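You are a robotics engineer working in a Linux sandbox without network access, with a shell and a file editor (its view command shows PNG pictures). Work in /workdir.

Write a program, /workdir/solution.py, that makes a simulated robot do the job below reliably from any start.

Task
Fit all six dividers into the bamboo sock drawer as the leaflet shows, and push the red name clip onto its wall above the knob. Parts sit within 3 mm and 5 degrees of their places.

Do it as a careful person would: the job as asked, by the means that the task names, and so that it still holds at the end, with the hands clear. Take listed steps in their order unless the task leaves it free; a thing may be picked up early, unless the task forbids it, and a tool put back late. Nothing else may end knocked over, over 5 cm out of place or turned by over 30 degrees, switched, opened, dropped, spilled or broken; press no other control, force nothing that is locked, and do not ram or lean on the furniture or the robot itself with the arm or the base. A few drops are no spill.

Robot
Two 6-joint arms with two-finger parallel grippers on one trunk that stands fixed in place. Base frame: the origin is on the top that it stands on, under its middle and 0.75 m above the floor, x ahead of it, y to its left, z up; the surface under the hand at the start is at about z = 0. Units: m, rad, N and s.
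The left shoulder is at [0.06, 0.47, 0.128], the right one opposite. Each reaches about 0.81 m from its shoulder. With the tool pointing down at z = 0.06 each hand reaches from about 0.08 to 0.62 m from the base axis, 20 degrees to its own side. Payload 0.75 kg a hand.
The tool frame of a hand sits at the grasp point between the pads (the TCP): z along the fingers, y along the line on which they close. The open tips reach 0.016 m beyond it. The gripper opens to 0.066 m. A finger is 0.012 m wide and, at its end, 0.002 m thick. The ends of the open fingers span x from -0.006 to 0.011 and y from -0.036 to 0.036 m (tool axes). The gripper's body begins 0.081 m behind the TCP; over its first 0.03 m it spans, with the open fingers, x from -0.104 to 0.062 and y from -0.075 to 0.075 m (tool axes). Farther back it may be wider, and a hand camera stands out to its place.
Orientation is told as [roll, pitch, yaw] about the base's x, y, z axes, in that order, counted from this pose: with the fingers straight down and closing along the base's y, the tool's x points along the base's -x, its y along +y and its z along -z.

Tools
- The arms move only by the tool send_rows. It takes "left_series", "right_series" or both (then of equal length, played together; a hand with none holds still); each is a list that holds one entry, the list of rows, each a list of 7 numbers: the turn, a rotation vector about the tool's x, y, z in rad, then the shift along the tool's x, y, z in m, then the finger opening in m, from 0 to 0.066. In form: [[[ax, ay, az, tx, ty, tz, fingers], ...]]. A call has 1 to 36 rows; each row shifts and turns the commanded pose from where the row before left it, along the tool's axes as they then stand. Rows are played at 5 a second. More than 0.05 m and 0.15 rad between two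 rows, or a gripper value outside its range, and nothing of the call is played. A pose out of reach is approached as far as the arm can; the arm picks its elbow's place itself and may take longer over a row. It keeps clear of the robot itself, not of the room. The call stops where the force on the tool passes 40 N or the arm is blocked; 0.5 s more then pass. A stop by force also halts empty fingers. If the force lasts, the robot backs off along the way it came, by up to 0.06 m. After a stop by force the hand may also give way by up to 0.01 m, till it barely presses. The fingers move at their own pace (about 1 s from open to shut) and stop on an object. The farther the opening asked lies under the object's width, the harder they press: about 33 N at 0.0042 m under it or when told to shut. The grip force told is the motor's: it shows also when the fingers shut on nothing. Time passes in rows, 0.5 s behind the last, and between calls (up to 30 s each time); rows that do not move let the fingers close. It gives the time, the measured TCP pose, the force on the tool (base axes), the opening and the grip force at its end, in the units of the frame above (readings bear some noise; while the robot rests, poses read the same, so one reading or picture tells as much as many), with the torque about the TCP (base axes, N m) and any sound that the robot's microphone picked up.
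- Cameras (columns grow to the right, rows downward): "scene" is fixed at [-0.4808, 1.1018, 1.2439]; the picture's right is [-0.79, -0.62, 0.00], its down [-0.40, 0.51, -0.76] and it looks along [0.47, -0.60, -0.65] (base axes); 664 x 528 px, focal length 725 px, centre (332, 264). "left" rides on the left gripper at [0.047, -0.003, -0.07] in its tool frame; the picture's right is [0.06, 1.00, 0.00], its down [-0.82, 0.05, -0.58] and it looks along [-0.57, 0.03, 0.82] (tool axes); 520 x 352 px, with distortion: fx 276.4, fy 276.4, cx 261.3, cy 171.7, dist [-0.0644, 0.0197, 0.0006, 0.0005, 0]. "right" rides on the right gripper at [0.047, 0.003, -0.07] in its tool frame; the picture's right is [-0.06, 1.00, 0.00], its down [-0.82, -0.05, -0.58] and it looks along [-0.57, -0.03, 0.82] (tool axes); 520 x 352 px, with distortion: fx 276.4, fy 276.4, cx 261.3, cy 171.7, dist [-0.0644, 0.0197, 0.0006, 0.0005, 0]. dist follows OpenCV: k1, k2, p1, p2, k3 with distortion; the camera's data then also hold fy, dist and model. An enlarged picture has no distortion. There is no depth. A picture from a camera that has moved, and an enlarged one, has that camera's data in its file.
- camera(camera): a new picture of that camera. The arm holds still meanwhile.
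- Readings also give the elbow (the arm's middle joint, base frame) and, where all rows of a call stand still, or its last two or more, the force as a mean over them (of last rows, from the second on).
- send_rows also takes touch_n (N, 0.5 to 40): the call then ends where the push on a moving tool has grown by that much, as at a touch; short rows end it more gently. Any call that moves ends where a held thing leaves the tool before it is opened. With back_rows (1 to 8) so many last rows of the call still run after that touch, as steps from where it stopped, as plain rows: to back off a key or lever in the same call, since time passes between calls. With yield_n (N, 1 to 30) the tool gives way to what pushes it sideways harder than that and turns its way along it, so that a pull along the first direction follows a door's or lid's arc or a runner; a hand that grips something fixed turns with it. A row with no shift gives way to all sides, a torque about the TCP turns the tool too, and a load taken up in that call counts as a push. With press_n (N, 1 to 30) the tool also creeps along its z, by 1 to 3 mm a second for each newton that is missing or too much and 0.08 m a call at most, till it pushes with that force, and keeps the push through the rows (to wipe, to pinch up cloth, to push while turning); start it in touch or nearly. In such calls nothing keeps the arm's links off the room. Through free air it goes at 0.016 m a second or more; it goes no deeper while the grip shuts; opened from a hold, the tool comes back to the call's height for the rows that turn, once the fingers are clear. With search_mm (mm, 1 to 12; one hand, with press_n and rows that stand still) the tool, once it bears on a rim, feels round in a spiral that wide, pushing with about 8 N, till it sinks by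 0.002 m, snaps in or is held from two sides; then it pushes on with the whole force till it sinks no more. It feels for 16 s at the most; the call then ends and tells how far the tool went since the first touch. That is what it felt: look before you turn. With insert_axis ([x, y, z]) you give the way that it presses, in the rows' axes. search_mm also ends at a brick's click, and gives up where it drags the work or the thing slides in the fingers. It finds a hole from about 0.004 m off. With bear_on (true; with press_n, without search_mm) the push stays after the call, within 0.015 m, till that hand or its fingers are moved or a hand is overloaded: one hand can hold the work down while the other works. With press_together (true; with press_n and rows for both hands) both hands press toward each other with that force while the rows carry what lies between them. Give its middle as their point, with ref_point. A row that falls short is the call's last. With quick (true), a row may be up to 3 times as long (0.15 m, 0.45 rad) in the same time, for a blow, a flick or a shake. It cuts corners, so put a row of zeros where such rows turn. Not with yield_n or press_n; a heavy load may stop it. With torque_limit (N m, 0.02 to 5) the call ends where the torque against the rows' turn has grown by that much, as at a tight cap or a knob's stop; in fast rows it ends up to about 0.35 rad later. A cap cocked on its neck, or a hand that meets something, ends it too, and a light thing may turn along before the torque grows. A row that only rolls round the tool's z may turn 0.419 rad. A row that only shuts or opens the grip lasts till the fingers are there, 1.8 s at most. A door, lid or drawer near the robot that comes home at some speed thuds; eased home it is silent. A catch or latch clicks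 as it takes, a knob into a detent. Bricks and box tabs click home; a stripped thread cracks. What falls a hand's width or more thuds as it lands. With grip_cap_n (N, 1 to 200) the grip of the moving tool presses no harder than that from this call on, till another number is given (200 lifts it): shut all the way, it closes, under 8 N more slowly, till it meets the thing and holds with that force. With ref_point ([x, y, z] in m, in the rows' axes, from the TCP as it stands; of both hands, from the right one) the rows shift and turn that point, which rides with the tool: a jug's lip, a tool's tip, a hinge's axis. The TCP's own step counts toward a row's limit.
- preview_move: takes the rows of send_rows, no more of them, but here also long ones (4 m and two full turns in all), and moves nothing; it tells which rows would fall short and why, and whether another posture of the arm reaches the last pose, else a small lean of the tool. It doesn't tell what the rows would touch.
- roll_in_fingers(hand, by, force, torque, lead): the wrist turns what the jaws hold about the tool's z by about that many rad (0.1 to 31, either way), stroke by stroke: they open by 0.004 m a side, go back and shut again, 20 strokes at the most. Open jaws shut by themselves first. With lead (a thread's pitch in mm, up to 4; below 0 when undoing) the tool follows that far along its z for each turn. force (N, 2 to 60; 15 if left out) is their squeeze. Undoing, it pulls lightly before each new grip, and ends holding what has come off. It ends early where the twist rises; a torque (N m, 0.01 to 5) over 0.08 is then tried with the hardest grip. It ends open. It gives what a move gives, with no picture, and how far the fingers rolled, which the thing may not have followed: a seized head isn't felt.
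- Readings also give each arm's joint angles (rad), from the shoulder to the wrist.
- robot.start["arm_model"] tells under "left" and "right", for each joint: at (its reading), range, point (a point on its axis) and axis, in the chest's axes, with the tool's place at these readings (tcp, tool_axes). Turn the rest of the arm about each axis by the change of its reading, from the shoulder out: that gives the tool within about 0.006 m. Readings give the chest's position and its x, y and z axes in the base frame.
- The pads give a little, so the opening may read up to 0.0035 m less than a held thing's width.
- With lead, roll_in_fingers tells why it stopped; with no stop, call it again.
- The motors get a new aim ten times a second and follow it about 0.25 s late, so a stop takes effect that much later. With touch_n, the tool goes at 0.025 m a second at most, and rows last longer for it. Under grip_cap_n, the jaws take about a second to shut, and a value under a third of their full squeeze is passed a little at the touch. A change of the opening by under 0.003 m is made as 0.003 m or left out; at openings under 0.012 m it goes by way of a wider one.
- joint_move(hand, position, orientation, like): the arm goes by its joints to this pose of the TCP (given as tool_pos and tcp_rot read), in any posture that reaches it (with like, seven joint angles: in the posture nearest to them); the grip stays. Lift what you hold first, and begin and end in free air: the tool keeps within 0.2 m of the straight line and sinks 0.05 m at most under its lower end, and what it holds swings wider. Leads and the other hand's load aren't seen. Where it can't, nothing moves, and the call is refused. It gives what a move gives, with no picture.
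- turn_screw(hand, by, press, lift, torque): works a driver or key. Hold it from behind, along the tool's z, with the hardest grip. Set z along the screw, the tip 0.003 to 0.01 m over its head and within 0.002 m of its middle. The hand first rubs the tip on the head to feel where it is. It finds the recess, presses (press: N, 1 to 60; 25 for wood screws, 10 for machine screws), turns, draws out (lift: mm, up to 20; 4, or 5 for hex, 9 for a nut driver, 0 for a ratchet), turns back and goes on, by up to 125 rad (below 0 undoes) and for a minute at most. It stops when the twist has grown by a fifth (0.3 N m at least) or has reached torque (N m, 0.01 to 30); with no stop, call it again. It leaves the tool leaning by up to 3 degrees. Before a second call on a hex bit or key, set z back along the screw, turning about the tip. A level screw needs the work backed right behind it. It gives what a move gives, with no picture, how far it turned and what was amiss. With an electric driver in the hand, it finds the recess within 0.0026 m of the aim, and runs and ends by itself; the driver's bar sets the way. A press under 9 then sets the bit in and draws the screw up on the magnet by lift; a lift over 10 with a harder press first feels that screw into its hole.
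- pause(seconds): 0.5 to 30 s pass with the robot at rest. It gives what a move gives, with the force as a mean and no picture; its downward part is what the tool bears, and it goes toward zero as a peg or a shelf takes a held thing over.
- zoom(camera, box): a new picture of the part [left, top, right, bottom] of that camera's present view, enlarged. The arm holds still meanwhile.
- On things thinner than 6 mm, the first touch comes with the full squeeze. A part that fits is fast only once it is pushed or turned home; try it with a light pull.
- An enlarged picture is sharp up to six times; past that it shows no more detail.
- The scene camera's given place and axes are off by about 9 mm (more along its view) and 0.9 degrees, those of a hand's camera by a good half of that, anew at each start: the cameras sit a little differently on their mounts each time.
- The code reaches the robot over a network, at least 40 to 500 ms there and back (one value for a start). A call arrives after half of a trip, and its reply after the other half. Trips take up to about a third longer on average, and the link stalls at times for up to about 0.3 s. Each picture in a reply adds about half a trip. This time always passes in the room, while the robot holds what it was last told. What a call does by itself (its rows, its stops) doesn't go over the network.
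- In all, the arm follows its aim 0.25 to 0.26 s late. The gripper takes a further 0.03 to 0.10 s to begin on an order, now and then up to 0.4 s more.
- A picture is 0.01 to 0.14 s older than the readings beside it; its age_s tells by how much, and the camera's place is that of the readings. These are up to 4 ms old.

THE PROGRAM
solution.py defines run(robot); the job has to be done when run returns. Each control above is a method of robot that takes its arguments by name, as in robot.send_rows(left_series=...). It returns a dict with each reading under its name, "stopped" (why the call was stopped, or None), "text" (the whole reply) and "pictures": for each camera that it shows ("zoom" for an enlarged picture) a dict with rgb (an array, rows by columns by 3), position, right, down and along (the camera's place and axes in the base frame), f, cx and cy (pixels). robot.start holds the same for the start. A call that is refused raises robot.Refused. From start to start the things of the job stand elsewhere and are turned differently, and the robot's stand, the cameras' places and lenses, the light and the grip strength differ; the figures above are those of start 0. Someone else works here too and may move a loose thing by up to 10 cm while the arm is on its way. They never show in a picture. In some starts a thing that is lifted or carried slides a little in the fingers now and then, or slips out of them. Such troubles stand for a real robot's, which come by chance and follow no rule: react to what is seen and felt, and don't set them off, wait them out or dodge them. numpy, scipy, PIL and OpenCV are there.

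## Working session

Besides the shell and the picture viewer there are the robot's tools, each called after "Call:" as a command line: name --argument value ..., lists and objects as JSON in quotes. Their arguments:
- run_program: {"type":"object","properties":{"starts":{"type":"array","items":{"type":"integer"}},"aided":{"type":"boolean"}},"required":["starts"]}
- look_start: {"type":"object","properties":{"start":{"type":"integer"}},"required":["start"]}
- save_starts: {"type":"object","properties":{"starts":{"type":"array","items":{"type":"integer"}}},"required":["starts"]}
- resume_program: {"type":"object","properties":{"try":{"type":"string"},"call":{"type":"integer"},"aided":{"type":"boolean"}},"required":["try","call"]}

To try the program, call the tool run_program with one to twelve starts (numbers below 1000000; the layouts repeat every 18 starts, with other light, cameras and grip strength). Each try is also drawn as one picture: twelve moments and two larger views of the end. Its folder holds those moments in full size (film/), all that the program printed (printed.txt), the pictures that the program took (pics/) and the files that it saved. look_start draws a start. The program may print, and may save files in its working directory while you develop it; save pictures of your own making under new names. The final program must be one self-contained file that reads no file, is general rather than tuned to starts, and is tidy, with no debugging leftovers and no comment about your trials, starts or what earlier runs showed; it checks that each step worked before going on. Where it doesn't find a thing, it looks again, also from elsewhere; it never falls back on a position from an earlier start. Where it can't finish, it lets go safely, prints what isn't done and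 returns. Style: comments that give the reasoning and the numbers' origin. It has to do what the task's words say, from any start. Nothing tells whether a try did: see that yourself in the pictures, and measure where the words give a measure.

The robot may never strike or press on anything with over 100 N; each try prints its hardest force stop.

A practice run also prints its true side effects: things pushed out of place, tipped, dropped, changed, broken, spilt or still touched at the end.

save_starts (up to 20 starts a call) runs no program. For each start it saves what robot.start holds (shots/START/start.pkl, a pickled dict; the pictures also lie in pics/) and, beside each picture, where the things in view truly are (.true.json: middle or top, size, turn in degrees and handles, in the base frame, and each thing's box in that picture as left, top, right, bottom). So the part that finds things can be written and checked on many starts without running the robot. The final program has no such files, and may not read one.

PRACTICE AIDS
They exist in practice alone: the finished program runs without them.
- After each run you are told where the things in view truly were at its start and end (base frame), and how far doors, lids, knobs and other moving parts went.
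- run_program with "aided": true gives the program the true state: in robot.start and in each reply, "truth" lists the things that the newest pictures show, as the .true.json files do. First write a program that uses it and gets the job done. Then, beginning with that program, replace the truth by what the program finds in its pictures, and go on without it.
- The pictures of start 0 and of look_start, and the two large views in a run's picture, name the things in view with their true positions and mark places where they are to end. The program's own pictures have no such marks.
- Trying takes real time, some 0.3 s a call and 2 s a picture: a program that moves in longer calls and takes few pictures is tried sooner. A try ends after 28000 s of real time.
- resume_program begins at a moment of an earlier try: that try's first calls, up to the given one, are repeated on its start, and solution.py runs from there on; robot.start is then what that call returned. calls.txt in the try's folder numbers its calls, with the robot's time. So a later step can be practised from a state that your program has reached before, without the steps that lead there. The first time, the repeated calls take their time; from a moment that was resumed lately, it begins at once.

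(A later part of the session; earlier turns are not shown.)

Call:
run_program --starts '[0,1,4,7,8,10,11,12,14,17]' --aided true

```text
start 0: the program ran to its end; ended at 18 s after 15 calls; force stops 0; side effects: none; picture: runs/007_start0/film.png
truly, at the start (base frame, m): bamboo sock drawer middle [0.397, 0.11, 0.045], turned -90.0 degrees; long divider middle [0.392, 0.39, 0.038], turned 0.0 degrees; long divider middle [0.392, 0.335, 0.038], turned 0.0 degrees; short divider middle [0.352, -0.115, 0.038], turned 0.0 degrees; short divider middle [0.352, -0.16, 0.038], turned 0.0 degrees; short divider middle [0.352, -0.205, 0.038], turned 0.0 degrees; short divider middle [0.352, -0.25, 0.038], turned 0.0 degrees; red name clip middle [0.433, 0.49, 0.022], turned -99.0 degrees; grey work board middle [0.392, 0.11, 0.01], turned -90.0 degrees; sock drawer leaflet middle [0.704, 0.11, 0.133], turned -90.0 degrees
truly, at the end (base frame, m): bamboo sock drawer middle [0.397, 0.11, 0.045], turned -90.0 degrees; long divider middle [0.392, 0.39, 0.038], turned 0.0 degrees; long divider middle [0.392, 0.335, 0.038], turned 0.0 degrees; short divider middle [0.352, -0.115, 0.038], turned 0.0 degrees; short divider middle [0.352, -0.16, 0.038], turned 0.0 degrees; short divider middle [0.352, -0.205, 0.038], turned 0.0 degrees; short divider middle [0.352, -0.25, 0.038], turned 0.0 degrees; red name clip middle [0.433, 0.49, 0.022], turned -99.0 degrees; base tier front snap bead middle [0.435, 0.583, 0.217], slid to 0.0 (shut 0.0, open 0.004); base tier left door middle [0.326, 0.581, 0.121], turned to 0.0 degrees (shut 0.0, open 150.0); base tier door frame middle [0.435, 0.581, 0.096], turned to 90.0 degrees (shut 0.0, open 90.0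); base tier right door middle [0.544, 0.58, 0.121], turned to 0.0 degrees (shut 0.0, open 150.0); grey work board middle [0.392, 0.11, 0.01], turned -90.0 degrees; base tier left side panel middle [0.201, 0.783, 0.122], turned to 90.0 degrees (shut 0.0, open 90.0); base tier middle [0.436, 0.782, 0.019], turned 0.0 degrees
truly, parts that move: base tier left door turns from 0 (shut) to 150 (open) degrees: 0 at the start, 0 to 0 on the way, 0 at the end; base tier front snap bead slides from 0 (shut) to 4 (open) mm: 0 at the start, 0 to 0 on the way, 0 at the end; base tier door frame turns from 0 (shut) to 90 (open) degrees: 90 at the start, 90 to 90 on the way, 90 at the end; base tier right door turns from 0 (shut) to 150 (open) degrees: 0 at the start, 0 to 0 on the way, 0 at the end; base tier left side panel turns from 0 (shut) to 90 (open) degrees: 90 at the start, 90 to 90 on the way, 90 at the end; spray bottle trigger turns from 0 (shut) to 20 (open) degrees: -0 at the start, -0 to -0 on the way, -0 at the end

start 1: the program ran to its end; ended at 19 s after 15 calls; force stops 0; side effects: none; picture: runs/007_start1/film.png
truly, at the start (base frame, m): bamboo sock drawer middle [0.355, 0.091, 0.045], turned -149.0 degrees; long divider middle [0.392, 0.39, 0.038], turned 0.0 degrees; long divider middle [0.392, 0.335, 0.038], turned 0.0 degrees; short divider middle [0.352, -0.115, 0.038], turned 0.0 degrees; short divider middle [0.352, -0.16, 0.038], turned 0.0 degrees; short divider middle [0.352, -0.205, 0.038], turned 0.0 degrees; short divider middle [0.352, -0.25, 0.038], turned 0.0 degrees; red name clip middle [0.361, 0.453, 0.022], turned 120.0 degrees; grey work board middle [0.392, 0.11, 0.01], turned -90.0 degrees; sock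 drawer leaflet middle [0.709, 0.126, 0.133], turned -91.0 degrees
truly, at the end (base frame, m): bamboo sock drawer middle [0.355, 0.091, 0.045], turned -149.0 degrees; long divider middle [0.392, 0.39, 0.038], turned 0.0 degrees; long divider middle [0.392, 0.335, 0.038], turned 0.0 degrees; short divider middle [0.352, -0.115, 0.038], turned 0.0 degrees; short divider middle [0.352, -0.16, 0.038], turned 0.0 degrees; short divider middle [0.352, -0.205, 0.038], turned 0.0 degrees; short divider middle [0.352, -0.25, 0.038], turned 0.0 degrees; red name clip middle [0.361, 0.453, 0.022], turned 120.0 degrees; base tier front snap bead middle [0.433, 0.588, 0.217], slid to 0.0 (shut 0.0, open 0.004); base tier left door middle [0.324, 0.585, 0.121], turned to 0.0 degrees (shut 0.0, open 150.0); base tier door frame middle [0.433, 0.586, 0.096], turned to 90.0 degrees (shut 0.0, open 90.0); base tier right door middle [0.542, 0.585, 0.121], turned to 0.0 degrees (shut 0.0, open 150.0); grey work board middle [0.392, 0.11, 0.01], turned -90.0 degrees; base tier left side panel middle [0.198, 0.786, 0.122], turned to 90.0 degrees (shut 0.0, open 90.0); base tier middle [0.433, 0.786, 0.019], turned 0.0 degrees
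truly, parts that move: base tier left door turns from 0 (shut) to 150 (open) degrees: 0 at the start, 0 to 0 on the way, 0 at the end; base tier front snap bead slides from 0 (shut) to 4 (open) mm: 0 at the start, 0 to 0 on the way, 0 at the end; base tier door frame turns from 0 (shut) to 90 (open) degrees: 90 at the start, 90 to 90 on the way, 90 at the end; base tier right door turns from 0 (shut) to 150 (open) degrees: 0 at the start, 0 to 0 on the way, 0 at the end; base tier left side panel turns from 0 (shut) to 90 (open) degrees: 90 at the start, 90 to 90 on the way, 90 at the end

start 4: the program ran to its end; ended at 21 s after 15 calls; force stops 0; side effects: none; picture: runs/007_start4/film.png
truly, at the start (base frame, m): bamboo sock drawer middle [0.353, 0.159, 0.045], turned 164.0 degrees; long divider middle [0.392, 0.39, 0.038], turned 0.0 degrees; long divider middle [0.392, 0.335, 0.038], turned 0.0 degrees; short divider middle [0.352, -0.115, 0.038], turned 0.0 degrees; short divider middle [0.352, -0.16, 0.038], turned 0.0 degrees; short divider middle [0.352, -0.205, 0.038], turned 0.0 degrees; short divider middle [0.352, -0.25, 0.038], turned 0.0 degrees; red name clip middle [0.415, 0.49, 0.022], turned -55.0 degrees; grey work board middle [0.392, 0.11, 0.01], turned -90.0 degrees; sock drawer leaflet middle [0.714, 0.103, 0.133], turned -90.0 degrees; base tier left door middle [0.331, 0.587, 0.121], turned to 0.0 degrees (shut 0.0, open 150.0)
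truly, at the end (base frame, m): bamboo sock drawer middle [0.353, 0.159, 0.045], turned 164.0 degrees; long divider middle [0.392, 0.39, 0.038], turned 0.0 degrees; long divider middle [0.392, 0.335, 0.038], turned 0.0 degrees; short divider middle [0.352, -0.115, 0.038], turned 0.0 degrees; short divider middle [0.352, -0.16, 0.038], turned 0.0 degrees; short divider middle [0.352, -0.205, 0.038], turned 0.0 degrees; short divider middle [0.352, -0.25, 0.038], turned 0.0 degrees; red name clip middle [0.415, 0.49, 0.022], turned -55.0 degrees; base tier left door middle [0.331, 0.587, 0.121], turned to 0.0 degrees (shut 0.0, open 150.0); base tier door frame middle [0.44, 0.587, 0.096], turned to 90.0 degrees (shut 0.0, open 90.0); base tier right door middle [0.549, 0.587, 0.121], turned to 0.0 degrees (shut 0.0, open 150.0); grey work board middle [0.392, 0.11, 0.01], turned -90.0 degrees; base tier left side panel middle [0.205, 0.788, 0.122], turned to 90.0 degrees (shut 0.0, open 90.0); base tier middle [0.44, 0.788, 0.019], turned 0.0 degrees
truly, parts that move: base tier left door turns from 0 (shut) to 150 (open) degrees: 0 at the start, 0 to 0 on the way, 0 at the end; base tier door frame turns from 0 (shut) to 90 (open) degrees: 90 at the start, 90 to 90 on the way, 90 at the end; base tier right door turns from 0 (shut) to 150 (open) degrees: 0 at the start, 0 to 0 on the way, 0 at the end; base tier left side panel turns from 0 (shut) to 90 (open) degrees: 90 at the start, 90 to 90 on the way, 90 at the end

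start 7: the program ran to its end; ended at 19 s after 15 calls; force stops 0; side effects: none; picture: runs/007_start7/film.png
truly, at the start (base frame, m): bamboo sock drawer middle [0.395, 0.058, 0.045], turned -5.0 degrees; long divider middle [0.392, 0.39, 0.038], turned 0.0 degrees; long divider middle [0.392, 0.335, 0.038], turned 0.0 degrees; short divider middle [0.352, -0.115, 0.038], turned 0.0 degrees; short divider middle [0.352, -0.16, 0.038], turned 0.0 degrees; short divider middle [0.352, -0.205, 0.038], turned 0.0 degrees; short divider middle [0.352, -0.25, 0.038], turned 0.0 degrees; red name clip middle [0.451, 0.463, 0.022], turned 138.0 degrees; grey work board middle [0.392, 0.11, 0.01], turned -90.0 degrees; sock drawer leaflet middle [0.704, 0.11, 0.133], turned -90.0 degrees
truly, at the end (base frame, m): bamboo sock drawer middle [0.395, 0.058, 0.045], turned -5.0 degrees; long divider middle [0.392, 0.39, 0.038], turned 0.0 degrees; long divider middle [0.392, 0.335, 0.038], turned 0.0 degrees; short divider middle [0.352, -0.115, 0.038], turned 0.0 degrees; short divider middle [0.352, -0.16, 0.038], turned 0.0 degrees; short divider middle [0.352, -0.205, 0.038], turned 0.0 degrees; short divider middle [0.352, -0.25, 0.038], turned 0.0 degrees; red name clip middle [0.451, 0.463, 0.022], turned 138.0 degrees; base tier front snap bead middle [0.44, 0.589, 0.217], slid to 0.0 (shut 0.0, open 0.004); base tier left door middle [0.331, 0.587, 0.121], turned to 0.0 degrees (shut 0.0, open 150.0); base tier door frame middle [0.44, 0.587, 0.096], turned to 90.0 degrees (shut 0.0, open 90.0); base tier right door middle [0.549, 0.587, 0.121], turned to 0.0 degrees (shut 0.0, open 150.0); grey work board middle [0.392, 0.11, 0.01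], turned -90.0 degrees; base tier left side panel middle [0.205, 0.788, 0.122], turned to 90.0 degrees (shut 0.0, open 90.0)
truly, parts that move: base tier left door turns from 0 (shut) to 150 (open) degrees: 0 at the start, 0 to 0 on the way, 0 at the end; base tier front snap bead slides from 0 (shut) to 4 (open) mm: 0 at the start, 0 to 0 on the way, 0 at the end; base tier door frame turns from 0 (shut) to 90 (open) degrees: 90 at the start, 90 to 90 on the way, 90 at the end; base tier right door turns from 0 (shut) to 150 (open) degrees: 0 at the start, 0 to 0 on the way, 0 at the end; spray bottle trigger turns from 0 (shut) to 20 (open) degrees: -0 at the start, -0 to -0 on the way, -0 at the end; base tier left side panel turns from 0 (shut) to 90 (open) degrees: 90 at the start, 90 to 90 on the way, 90 at the end

start 8: the program ran to its end; ended at 17 s after 15 calls; force stops 0; side effects: none; picture: runs/007_start8/film.png
truly, at the start (base frame, m): bamboo sock drawer middle [0.355, 0.131, 0.045], turned -22.0 degrees; long divider middle [0.392, 0.39, 0.038], turned 0.0 degrees; long divider middle [0.392, 0.335, 0.038], turned 0.0 degrees; short divider middle [0.352, -0.115, 0.038], turned 0.0 degrees; short divider middle [0.352, -0.16, 0.038], turned 0.0 degrees; short divider middle [0.352, -0.205, 0.038], turned 0.0 degrees; short divider middle [0.352, -0.25, 0.038], turned 0.0 degrees; red name clip middle [0.484, 0.48, 0.022], turned 57.0 degrees; grey work board middle [0.392, 0.11, 0.01], turned -90.0 degrees; base tier left door middle [0.331, 0.587, 0.121], turned to 0.0 degrees (shut 0.0, open 150.0); base tier door frame middle [0.44, 0.587, 0.096], turned to 90.0 degrees (shut 0.0, open 90.0); sock drawer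 leaflet middle [0.709, 0.09, 0.133], turned -89.0 degrees; base tier right door middle [0.549, 0.587, 0.121], turned to 0.0 degrees (shut 0.0, open 150.0)
truly, at the end (base frame, m): bamboo sock drawer middle [0.355, 0.131, 0.045], turned -22.0 degrees; long divider middle [0.392, 0.39, 0.038], turned 0.0 degrees; long divider middle [0.392, 0.335, 0.038], turned 0.0 degrees; short divider middle [0.352, -0.115, 0.038], turned 0.0 degrees; short divider middle [0.352, -0.16, 0.038], turned 0.0 degrees; short divider middle [0.352, -0.205, 0.038], turned 0.0 degrees; short divider middle [0.352, -0.25, 0.038], turned 0.0 degrees; red name clip middle [0.484, 0.48, 0.022], turned 57.0 degrees; base tier left door middle [0.331, 0.587, 0.121], turned to 0.0 degrees (shut 0.0, open 150.0); base tier door frame middle [0.44, 0.587, 0.096], turned to 90.0 degrees (shut 0.0, open 90.0); base tier right door middle [0.549, 0.587, 0.121], turned to 0.0 degrees (shut 0.0, open 150.0); grey work board middle [0.392, 0.11, 0.01], turned -90.0 degrees; base tier left side panel middle [0.205, 0.788, 0.122], turned to 90.0 degrees (shut 0.0, open 90.0)
truly, parts that move: base tier left door turns from 0 (shut) to 150 (open) degrees: 0 at the start, 0 to 0 on the way, 0 at the end; base tier door frame turns from 0 (shut) to 90 (open) degrees: 90 at the start, 90 to 90 on the way, 90 at the end; base tier right door turns from 0 (shut) to 150 (open) degrees: 0 at the start, 0 to 0 on the way, 0 at the end; base tier left side panel turns from 0 (shut) to 90 (open) degrees: 90 at the start, 90 to 90 on the way, 90 at the end; spray bottle trigger turns from 0 (shut) to 20 (open) degrees: -0 at the start, -0 to -0 on the way, -0 at the end

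start 10: the program ran to its end; ended at 20 s after 15 calls; force stops 0; side effects: none; picture: runs/007_start10/film.png
truly, at the start (base frame, m): bamboo sock drawer middle [0.364, 0.105, 0.045], turned -173.0 degrees; long divider middle [0.392, 0.39, 0.038], turned 0.0 degrees; long divider middle [0.392, 0.335, 0.038], turned 0.0 degrees; short divider middle [0.352, -0.115, 0.038], turned 0.0 degrees; short divider middle [0.352, -0.16, 0.038], turned 0.0 degrees; short divider middle [0.352, -0.205, 0.038], turned 0.0 degrees; short divider middle [0.352, -0.25, 0.038], turned 0.0 degrees; red name clip middle [0.453, 0.53, 0.022], turned 135.0 degrees; grey work board middle [0.392, 0.11, 0.01], turned -90.0 degrees; sock drawer leaflet middle [0.707, 0.063, 0.133], turned -90.0 degrees
truly, at the end (base frame, m): bamboo sock drawer middle [0.364, 0.105, 0.045], turned -173.0 degrees; long divider middle [0.392, 0.39, 0.038], turned 0.0 degrees; long divider middle [0.392, 0.335, 0.038], turned 0.0 degrees; short divider middle [0.352, -0.115, 0.038], turned 0.0 degrees; short divider middle [0.352, -0.16, 0.038], turned 0.0 degrees; short divider middle [0.352, -0.205, 0.038], turned 0.0 degrees; short divider middle [0.352, -0.25, 0.038], turned 0.0 degrees; red name clip middle [0.453, 0.53, 0.022], turned 135.0 degrees; base tier left door middle [0.331, 0.587, 0.121], turned to 0.0 degrees (shut 0.0, open 150.0); base tier door frame middle [0.44, 0.587, 0.096], turned to 90.0 degrees (shut 0.0, open 90.0); base tier right door middle [0.549, 0.587, 0.121], turned to 0.0 degrees (shut 0.0, open 150.0); grey work board middle [0.392, 0.11, 0.01], turned -90.0 degrees; base tier left side panel middle [0.205, 0.788, 0.122], turned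 to 90.0 degrees (shut 0.0, open 90.0); base tier middle [0.44, 0.788, 0.019], turned 0.0 degrees
truly, parts that move: base tier left door turns from 0 (shut) to 150 (open) degrees: 0 at the start, 0 to 0 on the way, 0 at the end; base tier door frame turns from 0 (shut) to 90 (open) degrees: 90 at the start, 90 to 90 on the way, 90 at the end; base tier right door turns from 0 (shut) to 150 (open) degrees: 0 at the start, 0 to 0 on the way, 0 at the end; base tier left side panel turns from 0 (shut) to 90 (open) degrees: 90 at the start, 90 to 90 on the way, 90 at the end

start 11: the program ran to its end; ended at 18 s after 15 calls; force stops 0; side effects: none; picture: runs/007_start11/film.png
truly, at the start (base frame, m): bamboo sock drawer middle [0.38, 0.164, 0.045], turned 123.0 degrees; long divider middle [0.392, 0.44, 0.038], turned 0.0 degrees; long divider middle [0.392, 0.385, 0.038], turned 0.0 degrees; short divider middle [0.352, -0.065, 0.038], turned 0.0 degrees; short divider middle [0.352, -0.11, 0.038], turned 0.0 degrees; short divider middle [0.352, -0.155, 0.038], turned 0.0 degrees; short divider middle [0.352, -0.2, 0.038], turned 0.0 degrees; red name clip middle [0.421, 0.559, 0.022], turned -82.0 degrees; grey work board middle [0.392, 0.16, 0.01], turned -90.0 degrees; sock drawer leaflet middle [0.704, 0.16, 0.133], turned -90.0 degrees
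truly, at the end (base frame, m): bamboo sock drawer middle [0.38, 0.164, 0.045], turned 123.0 degrees; long divider middle [0.392, 0.44, 0.038], turned 0.0 degrees; long divider middle [0.392, 0.385, 0.038], turned 0.0 degrees; short divider middle [0.352, -0.065, 0.038], turned 0.0 degrees; short divider middle [0.352, -0.11, 0.038], turned 0.0 degrees; short divider middle [0.352, -0.155, 0.038], turned 0.0 degrees; short divider middle [0.352, -0.2, 0.038], turned 0.0 degrees; red name clip middle [0.421, 0.559, 0.022], turned -82.0 degrees; base tier front snap bead middle [0.44, 0.639, 0.217], slid to 0.0 (shut 0.0, open 0.004); base tier left door middle [0.331, 0.637, 0.121], turned to 0.0 degrees (shut 0.0, open 150.0); base tier door frame middle [0.44, 0.637, 0.096], turned to 90.0 degrees (shut 0.0, open 90.0); base tier right door middle [0.549, 0.637, 0.121], turned to 0.0 degrees (shut 0.0, open 150.0); grey work board middle [0.392, 0.16, 0.01], turned -90.0 degrees
truly, parts that move: base tier left door turns from 0 (shut) to 150 (open) degrees: 0 at the start, 0 to 0 on the way, 0 at the end; base tier front snap bead slides from 0 (shut) to 4 (open) mm: 0 at the start, 0 to 0 on the way, 0 at the end; base tier door frame turns from 0 (shut) to 90 (open) degrees: 90 at the start, 90 to 90 on the way, 90 at the end; base tier right door turns from 0 (shut) to 150 (open) degrees: 0 at the start, 0 to 0 on the way, 0 at the end; spray bottle trigger turns from 0 (shut) to 20 (open) degrees: -0 at the start, -0 to -0 on the way, -0 at the end

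start 12: the program ran to its end; ended at 18 s after 15 calls; force stops 0; side effects: none; picture: runs/007_start12/film.png
truly, at the start (base frame, m): bamboo sock drawer middle [0.339, 0.147, 0.045], turned -156.0 degrees; long divider middle [0.392, 0.39, 0.038], turned 0.0 degrees; long divider middle [0.392, 0.335, 0.038], turned 0.0 degrees; short divider middle [0.352, -0.115, 0.038], turned 0.0 degrees; short divider middle [0.352, -0.16, 0.038], turned 0.0 degrees; short divider middle [0.352, -0.205, 0.038], turned 0.0 degrees; short divider middle [0.352, -0.25, 0.038], turned 0.0 degrees; red name clip middle [0.437, 0.495, 0.022], turned 36.0 degrees; grey work board middle [0.392, 0.11, 0.01], turned -90.0 degrees; base tier left door middle [0.323, 0.577, 0.121], turned to 0.0 degrees (shut 0.0, open 150.0); base tier door frame middle [0.432, 0.577, 0.096], turned to 90.0 degrees (shut 0.0, open 90.0); sock drawer leaflet middle [0.705, 0.182, 0.133], turned -90.0 degrees; base tier right door middle [0.541, 0.576, 0.121], turned to 0.0 degrees (shut 0.0, open 150.0)
truly, at the end (base frame, m): bamboo sock drawer middle [0.339, 0.147, 0.045], turned -156.0 degrees; long divider middle [0.392, 0.39, 0.038], turned 0.0 degrees; long divider middle [0.392, 0.335, 0.038], turned 0.0 degrees; short divider middle [0.352, -0.115, 0.038], turned 0.0 degrees; short divider middle [0.352, -0.16, 0.038], turned 0.0 degrees; short divider middle [0.352, -0.205, 0.038], turned 0.0 degrees; short divider middle [0.352, -0.25, 0.038], turned 0.0 degrees; red name clip middle [0.437, 0.495, 0.022], turned 36.0 degrees; base tier left door middle [0.323, 0.577, 0.121], turned to 0.0 degrees (shut 0.0, open 150.0); base tier door frame middle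 [0.432, 0.577, 0.096], turned to 90.0 degrees (shut 0.0, open 90.0); base tier right door middle [0.541, 0.576, 0.121], turned to 0.0 degrees (shut 0.0, open 150.0); grey work board middle [0.392, 0.11, 0.01], turned -90.0 degrees; base tier left side panel middle [0.198, 0.779, 0.122], turned to 90.0 degrees (shut 0.0, open 90.0); base tier middle [0.433, 0.778, 0.019], turned 0.0 degrees; sock drawer leaflet middle [0.705, 0.182, 0.133], turned -90.0 degrees
truly, parts that move: base tier left door turns from 0 (shut) to 150 (open) degrees: 0 at the start, 0 to 0 on the way, 0 at the end; base tier door frame turns from 0 (shut) to 90 (open) degrees: 90 at the start, 90 to 90 on the way, 90 at the end; base tier right door turns from 0 (shut) to 150 (open) degrees: 0 at the start, 0 to 0 on the way, 0 at the end; base tier left side panel turns from 0 (shut) to 90 (open) degrees: 90 at the start, 90 to 90 on the way, 90 at the end

start 14: the program ran to its end; ended at 16 s after 15 calls; force stops 0; side effects: none; picture: runs/007_start14/film.png
truly, at the start (base frame, m): bamboo sock drawer middle [0.36, 0.142, 0.045], turned 178.0 degrees; long divider middle [0.392, 0.44, 0.038], turned 0.0 degrees; long divider middle [0.392, 0.385, 0.038], turned 0.0 degrees; short divider middle [0.352, -0.065, 0.038], turned 0.0 degrees; short divider middle [0.352, -0.11, 0.038], turned 0.0 degrees; short divider middle [0.352, -0.155, 0.038], turned 0.0 degrees; short divider middle [0.352, -0.2, 0.038], turned 0.0 degrees; red name clip middle [0.359, 0.528, 0.022], turned -18.0 degrees; grey work board middle [0.392, 0.16, 0.01], turned -90.0 degrees; sock drawer leaflet middle [0.704, 0.16, 0.133], turned -90.0 degrees
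truly, at the end (base frame, m): bamboo sock drawer middle [0.36, 0.142, 0.045], turned 178.0 degrees; long divider middle [0.392, 0.44, 0.038], turned 0.0 degrees; long divider middle [0.392, 0.385, 0.038], turned 0.0 degrees; short divider middle [0.352, -0.065, 0.038], turned 0.0 degrees; short divider middle [0.352, -0.11, 0.038], turned 0.0 degrees; short divider middle [0.352, -0.155, 0.038], turned 0.0 degrees; short divider middle [0.352, -0.2, 0.038], turned 0.0 degrees; red name clip middle [0.359, 0.528, 0.022], turned -18.0 degrees; base tier left door middle [0.331, 0.637, 0.121], turned to 0.0 degrees (shut 0.0, open 150.0); base tier door frame middle [0.44, 0.637, 0.096], turned to 90.0 degrees (shut 0.0, open 90.0); base tier right door middle [0.549, 0.637, 0.121], turned to 0.0 degrees (shut 0.0, open 150.0); grey work board middle [0.392, 0.16, 0.01], turned -90.0 degrees
truly, parts that move: base tier left door turns from 0 (shut) to 150 (open) degrees: 0 at the start, 0 to 0 on the way, 0 at the end; base tier door frame turns from 0 (shut) to 90 (open) degrees: 90 at the start, 90 to 90 on the way, 90 at the end; base tier right door turns from 0 (shut) to 150 (open) degrees: 0 at the start, 0 to 0 on the way, 0 at the end

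start 17: the program ran to its end; ended at 16 s after 15 calls; force stops 0; side effects: none; picture: runs/007_start17/film.png
truly, at the start (base frame, m): bamboo sock drawer middle [0.35, 0.084, 0.045], turned -88.0 degrees; long divider middle [0.392, 0.34, 0.038], turned 0.0 degrees; long divider middle [0.392, 0.285, 0.038], turned 0.0 degrees; short divider middle [0.352, -0.165, 0.038], turned 0.0 degrees; short divider middle [0.352, -0.21, 0.038], turned 0.0 degrees; short divider middle [0.352, -0.255, 0.038], turned 0.0 degrees; short divider middle [0.352, -0.3, 0.038], turned 0.0 degrees; red name clip middle [0.387, 0.45, 0.022], turned 150.0 degrees; grey work board middle [0.392, 0.06, 0.01], turned -90.0 degrees; sponge middle [0.26, -0.62, 0.016]; spray bottle middle [0.53, -0.815, 0.135], turned -10.0 degrees; marker pen middle [0.35, -0.82, 0.009], turned -15.0 degrees
truly, at the end (base frame, m): bamboo sock drawer middle [0.35, 0.084, 0.045], turned -88.0 degrees; long divider middle [0.392, 0.34, 0.038], turned 0.0 degrees; long divider middle [0.392, 0.285, 0.038], turned 0.0 degrees; short divider middle [0.352, -0.165, 0.038], turned 0.0 degrees; short divider middle [0.352, -0.21, 0.038], turned 0.0 degrees; short divider middle [0.352, -0.255, 0.038], turned 0.0 degrees; short divider middle [0.352, -0.3, 0.038], turned 0.0 degrees; red name clip middle [0.387, 0.45, 0.022], turned 150.0 degrees; base tier left door middle [0.33, 0.536, 0.121], turned to -0.0 degrees (shut 0.0, open 150.0); base tier door frame middle [0.439, 0.541, 0.096], turned to 90.0 degrees (shut 0.0, open 90.0); base tier right door middle [0.548, 0.546, 0.121], turned to 0.0 degrees (shut 0.0, open 150.0); grey work board middle [0.392, 0.06, 0.01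], turned -90.0 degrees; base tier left side panel middle [0.195, 0.732, 0.122], turned to 90.0 degrees (shut 0.0, open 90.0); base tier middle [0.43, 0.742, 0.019], turned 2.0 degrees; sock drawer leaflet middle [0.71, 0.029, 0.133], turned -89.0 degrees
truly, parts that move: base tier left door turns from 0 (shut) to 150 (open) degrees: -0 at the start, -0 to -0 on the way, -0 at the end; base tier door frame turns from 0 (shut) to 90 (open) degrees: 90 at the start, 90 to 90 on the way, 90 at the end; base tier right door turns from 0 (shut) to 150 (open) degrees: 0 at the start, 0 to 0 on the way, 0 at the end; base tier left side panel turns from 0 (shut) to 90 (open) degrees: 90 at the start, 90 to 90 on the way, 90 at the end
```

```bash
cd /workdir; ls; ls src dev runs; cat dev/build.sh; cat src/p1_geometry.py; cat src/p2_shapes.py
```

```text
dev
pics
runs
shots
solution.py
src
start0
dev:
__pycache__
base.py
build.sh
fing0.py
fing1.py
groups5.pkl
kin0.py
kin1.py
kin2.py
main.py
mont.py
mv1.py
poses5.pkl
rec.py
t1.py
t2.py
t3.py
vis.py

runs:
002_start2
003_start2
004_start2
005_start2
006_start2
006_start3
006_start4
007_start0
007_start1
007_start10
007_start11
007_start12
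007_start14
007_start17
007_start4
007_start7
007_start8

src:
p1_geometry.py
p2_shapes.py
p3_vision.py
#!/bin/sh
cd /workdir; cat src/p*.py > dev/main.py
"""Fits six dividers into the sock drawer and pushes the name clip onto its front wall.

The leaflet's order: two long dividers (slots up), four short ones across them (slots down),
then the clip above the knob with its label outward.

The grooves leave about a millimetre of play, while the arms are off by a centimetre and some
degrees. So everything rests on fitting the parts' known outlines to pictures: first to map
the table and to calibrate both arms, then to measure each held part against the drawer while
the free hand watches from the side.
"""
import itertools

import cv2
import numpy as np
from scipy.optimize import least_squares

MM = 1e-3
DEG = np.pi / 180


class Trouble(Exception):
    """A step did not work."""


# ---------------------------------------------------------------------------------------------
# Poses (4 x 4 matrices)
# ---------------------------------------------------------------------------------------------

def pose(rotation=np.eye(3), place=(0, 0, 0)):
    T = np.eye(4)
    T[:3, :3], T[:3, 3] = rotation, place
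    return T


def matrix(vector):
    return cv2.Rodrigues(np.array(vector, float))[0]


def rotvec(R):
    axis = np.array([R[2, 1] - R[1, 2], R[0, 2] - R[2, 0], R[1, 0] - R[0, 1]]) / 2
    sin, cos = np.linalg.norm(axis), (np.trace(R) - 1) / 2
    if sin < 1e-6:
        return axis if cos > 0 else cv2.Rodrigues(np.array(R))[0].ravel()
    return axis * np.arctan2(sin, cos) / sin


def shift(x=0.0, y=0.0, z=0.0):
    return pose(place=(x, y, z))


def turn(x=0.0, y=0.0, z=0.0):
    return pose(matrix((x, y, z)))


def inverse(T):
    return pose(T[:3, :3].T, -T[:3, :3].T @ T[:3, 3])


def apply(T, points):
    return np.asarray(points) @ T[:3, :3].T + T[:3, 3]


def nudge(T, step):
    """T shifted by step[:3] and turned about its own origin by step[3:], in base axes."""
    return pose(matrix(step[3:]) @ T[:3, :3], T[:3, 3] + step[:3])


def offset(T, origin):
    """The step with which nudge takes origin to T."""
    return np.r_[T[:3, 3] - origin[:3, 3], rotvec(T[:3, :3] @ origin[:3, :3].T)]


def heading(T):
    return np.arctan2(T[1, 0], T[0, 0])


def unit(vectors):
    return vectors / (np.linalg.norm(vectors, axis=-1, keepdims=True) + 1e-12)


def span(reach, step):
    """Evenly spaced values from -reach to reach, zero among them."""
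    return np.linspace(-reach, reach, 2 * int(np.ceil(reach / step - 1e-9)) + 1)


# ---------------------------------------------------------------------------------------------
# What the things look like. Sizes are in mm, measured on the parts in enlarged pictures. Each
# thing's origin is the middle of its foot, with x along its length and z up.
# ---------------------------------------------------------------------------------------------

# Typical RGB of each material's upward and sideward faces. Only the ratios between neighbouring
# faces are used, which neither exposure nor a colour cast changes.
COLOURS = {
    'beyond': ((150, 150, 140), (150, 150, 140)),
    'mat': ((125, 125, 125), (125, 125, 125)),
    'table': ((185, 135, 92), (150, 100, 60)),
    'ply': ((205, 160, 100), (150, 105, 60)),
    'block': ((140, 100, 70), (90, 60, 40)),
    'bamboo': ((245, 205, 125), (175, 125, 55)),
    'floor': ((220, 172, 102), (175, 125, 55)),
    'groove': ((140, 100, 50), (100, 65, 25)),
    'green': ((120, 200, 175), (55, 125, 105)),
    'white': ((235, 235, 235), (160, 160, 152)),
    'red': ((215, 90, 75), (150, 45, 40)),
    'dark': ((55, 50, 47), (45, 42, 40)),
}
MATERIAL = {name: i for i, name in enumerate(COLOURS)}
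# Log brightness, red against green and green against blue. The last two weigh more, because
# shadows hardly change them.
SHADE_AXES = np.array([[1 / 3, 1.5, 0], [1 / 3, -1.5, 1.2], [1 / 3, 0, -1.2]], np.float32)


def shade(rgb):
    return np.log(np.asarray(rgb, np.float32) + 12) @ SHADE_AXES


SHADES = shade(list(COLOURS.values()))

MAT_Z = 8.5 * MM                      # top of the work board, above the table
RIM, FLOOR = 72 * MM, 12 * MM         # the drawer's, above its foot
LONG_GROOVES = (-32, 32)              # across the drawer; also the short dividers' slots
SHORT_GROOVES = (-93, -31, 31, 93)    # along the drawer; also the long dividers' slots
KNOB = np.array([0, -120, 38]) * MM   # middle of the knob's head


class Shape:
    """A solid made of boxes, with points a millimetre apart along its telling edges."""

    def __init__(self, boxes, edges=()):
        sides = np.array([box[:3] for box in boxes], float) * MM
        self.low, self.high = sides.min(2), sides.max(2)
        self.material = np.array([MATERIAL[box[3]] for box in boxes])
        self.corners = np.array(list(itertools.product(*zip(self.low.min(0), self.high.max(0)))))
        self.half_length, self.half_width, self.height = self.high.max(0)
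        if edges:
            ends = np.array([[[v[k] if isinstance(v, tuple) else v for v in edge] for k in (0, 1)]
                             for edge in edges], float) * MM
            along = ends[:, 1] - ends[:, 0]
            counts = np.round(np.linalg.norm(along, axis=1) / MM).astype(int)
            edge = np.repeat(np.arange(len(edges)), counts)
            self.count = counts[edge]
            self.rank = np.concatenate([np.arange(n) - n // 2 for n in counts])
            fraction = (self.rank + self.count // 2 + 0.5) / self.count
            self.points = ends[edge, 0] + fraction[:, None] * along[edge]
            self.tangents = unit(along[edge])


def drawer_shape():
    """330 x 210 x 72; 6 mm walls with a 5 mm lining, in which the grooves are 6.2 mm wide."""
    boxes, edges = [((-164, 164), (-104, 104), (0, 12), 'floor')], []
    walls = ((165, 105, SHORT_GROOVES, False), (105, 165, LONG_GROOVES, True))
    for (half, out, grooves, swap), s in itertools.product(walls, (-1, 1)):
        outer, back, inner = s * out, s * (out - 6), s * (out - 11)
        wall = [((-half, half), (outer, back), (0, 72), 'bamboo')]
        lines = [((2 - half, half - 2), outer, z) for z in (0, 72)]
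        lines.append((s * half * (-1 if swap else 1), outer, (3, 69)))
        cuts = [6 - half] + [g + k * 3.1 for g in grooves for k in (-1, 1)] + [half - 6]
        for a, b in zip(cuts[::2], cuts[1::2]):
            wall.append(((a, b), (back, inner), (0, 72), 'bamboo'))
            lines += [((a + 7, b - 7), inner, z) for z in (12, 72)]
        for g in grooves:  # a thin skin gives each groove its shadowed colour
            wall.append(((g - 3.1, g + 3.1), (back, back - s * 0.05), (12, 71.9), 'groove'))
            for k in (-1, 1):
                wall.append(((g + k * 3.1, g + k * 3.05), (back, inner + s * 0.05), (12, 71.9),
                             'groove'))
                lines.append((g + k * 3.1, inner, (16, 67)))
        boxes += [(b[1], b[0], *b[2:]) if swap else b for b in wall]
        edges += [(e[1], e[0], e[2]) if swap else e for e in lines]
    return Shape(boxes, edges)


def divider_shape(half, slots, slot_width, slots_up, material):
    """5 thick and 58 high, with slots 30 deep. Edges stop short of the chamfered corners."""
    back, root, mouth, way = (0, 28, 58, 1) if slots_up else (58, 30, 0, -1)
    flanks = [g + k * slot_width / 2 for g in slots for k in (-1, 1)]
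    cuts = [-half] + flanks + [half]
    teeth = list(zip(cuts[::2], cuts[1::2]))
    boxes = [((-half, half), (-2.5, 2.5), (back, root), material)]
    boxes += [(tooth, (-2.5, 2.5), (0, 58), material) for tooth in teeth]
    edges = [(x, (-1.5, 1.5), 58) for x in (-half, half)]
    for y in (-2.5, 2.5):
        edges += [((4 - half, half - 4), y, back)] + [((a + 4, b - 4), y, mouth) for a, b in teeth]
        edges += [(x, y, (5, 56)) for x in (-half, half)]
        edges += [(x, y, (root + 2 * way, mouth - 6 * way)) for x in flanks]
        edges += [((g - 2, g + 2), y, root) for g in slots]
    return Shape(boxes, edges)


def clip_shape():
    """A channel 48 x 18 x 26, open below. Its label is on the +y side."""
    boxes, edges = [((-24, 24), (-9, 9), (23, 26), 'red')], []
    for s in (-1, 1):
        boxes.append(((-24, 24), (9 * s, 6 * s), (0, 26), 'red'))
        edges += [((-23, 23), 9 * s, 0), ((-23, 23), 9 * s, 26), (24 * s, (-8, 8), 26)]
        edges += [(x, 9 * s, (1, 25)) for x in (-24, 24)]
    return Shape(boxes, edges)


def board_shape():
    """A grey mat of 856 x 376 with a plywood border, and the table round it."""
    boxes = [((-428, 428), (-188, 188), (-1, 0), 'mat'),
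             ((-440, 440), (-200, 200), (-8.5, -1), 'ply'),
             ((-1200, 1200), (-450, 450), (-30, -8.5), 'table')]
    edges = [e for s in (-1, 1) for e in (((-425, 425), 188 * s, 0), (428 * s, (-185, 185), 0))]
    return Shape(boxes, edges)


def hand_shape(opening):
    """The gripper in its tool frame, a little oversize: it serves to tell what it hides."""
    boxes = [((-25, 25), (-78, 78), (-118, -76)), ((-35, 35), (-35, 35), (-230, -118)),
             ((-115, -35), (-30, 30), (-160, -90)), ((20, 66), (-11, 11), (-96, -84))]
    for s in (-1, 1):
        inner = opening / 2 / MM - 0.5
        boxes.append(((-32, 32), (s * inner, s * (inner + 24)), (-76, -45)))
        for back in (4, 8, 13, 19, 26, 34, 46, 62):  # the fingers taper toward their tips
            outer = inner + min(3 + 0.45 * back, 24)
            boxes.append(((-2.5 - 0.36 * back, 10 + 0.2 * back), (s * inner, s * outer),
                          (17 - back, 17 - 0.7 * back + 3)))
    return Shape([(*box, 'dark') for box in boxes])


DRAWER, CLIP, BOARD = drawer_shape(), clip_shape(), board_shape()
LONG = divider_shape(157.3, SHORT_GROOVES, 6.8, True, 'green')
SHORT = divider_shape(97.5, LONG_GROOVES, 6.4, False, 'white')
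LIMB = Shape([((-35, 60), (-40, 40), (-40, 330), 'dark')])


class Body:
    """A shape at a pose."""

    def __init__(self, shape, T):
        self.shape, self.T = shape, T

    def corners(self):
        return apply(self.T, self.shape.corners)

    def middle(self):
        return self.corners().mean(0)


def cast(origin, rays, bodies):
    """For each ray: how far along it the first body is, its material, and 1 for a side face."""
    depth = np.full(len(rays), np.inf)
    material, sideward = np.zeros((2, len(rays)), int)
    for body in bodies:
        R = body.T[:3, :3]
        start, local = (origin - body.T[:3, 3]) @ R, (rays @ R).astype(np.float32)
        slope = 1 / np.where(np.abs(local) < 1e-9, 1e-9, local)
        low, high = np.float32(body.shape.low - start), np.float32(body.shape.high - start)
        a, b = low.min(0) * slope, high.max(0) * slope
        leave = np.maximum(a, b).min(1)
        i = np.flatnonzero((np.minimum(a, b).max(1) <= leave) & (leave > 0))
        if not len(i):
            continue
        a, b = (side.T[:, None, :] * slope[i].T[:, :, None] for side in (low, high))
        faces = np.minimum(a, b)
        enter = faces.max(0)
        enter[(enter > np.maximum(a, b).min(0)) | (enter <= 0)] = np.inf
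        row, box = np.arange(len(i)), enter.argmin(1)
        axis = faces[:, row, box].argmax(0)
        nearer = enter[row, box] < depth[i]
        depth[i[nearer]] = enter[row, box][nearer]
        material[i[nearer]] = body.shape.material[box[nearer]]
        sideward[i[nearer]] = (-np.sign(local[i, axis]) * R[2, axis] < 0.7)[nearer]
    return depth, material, sideward
```

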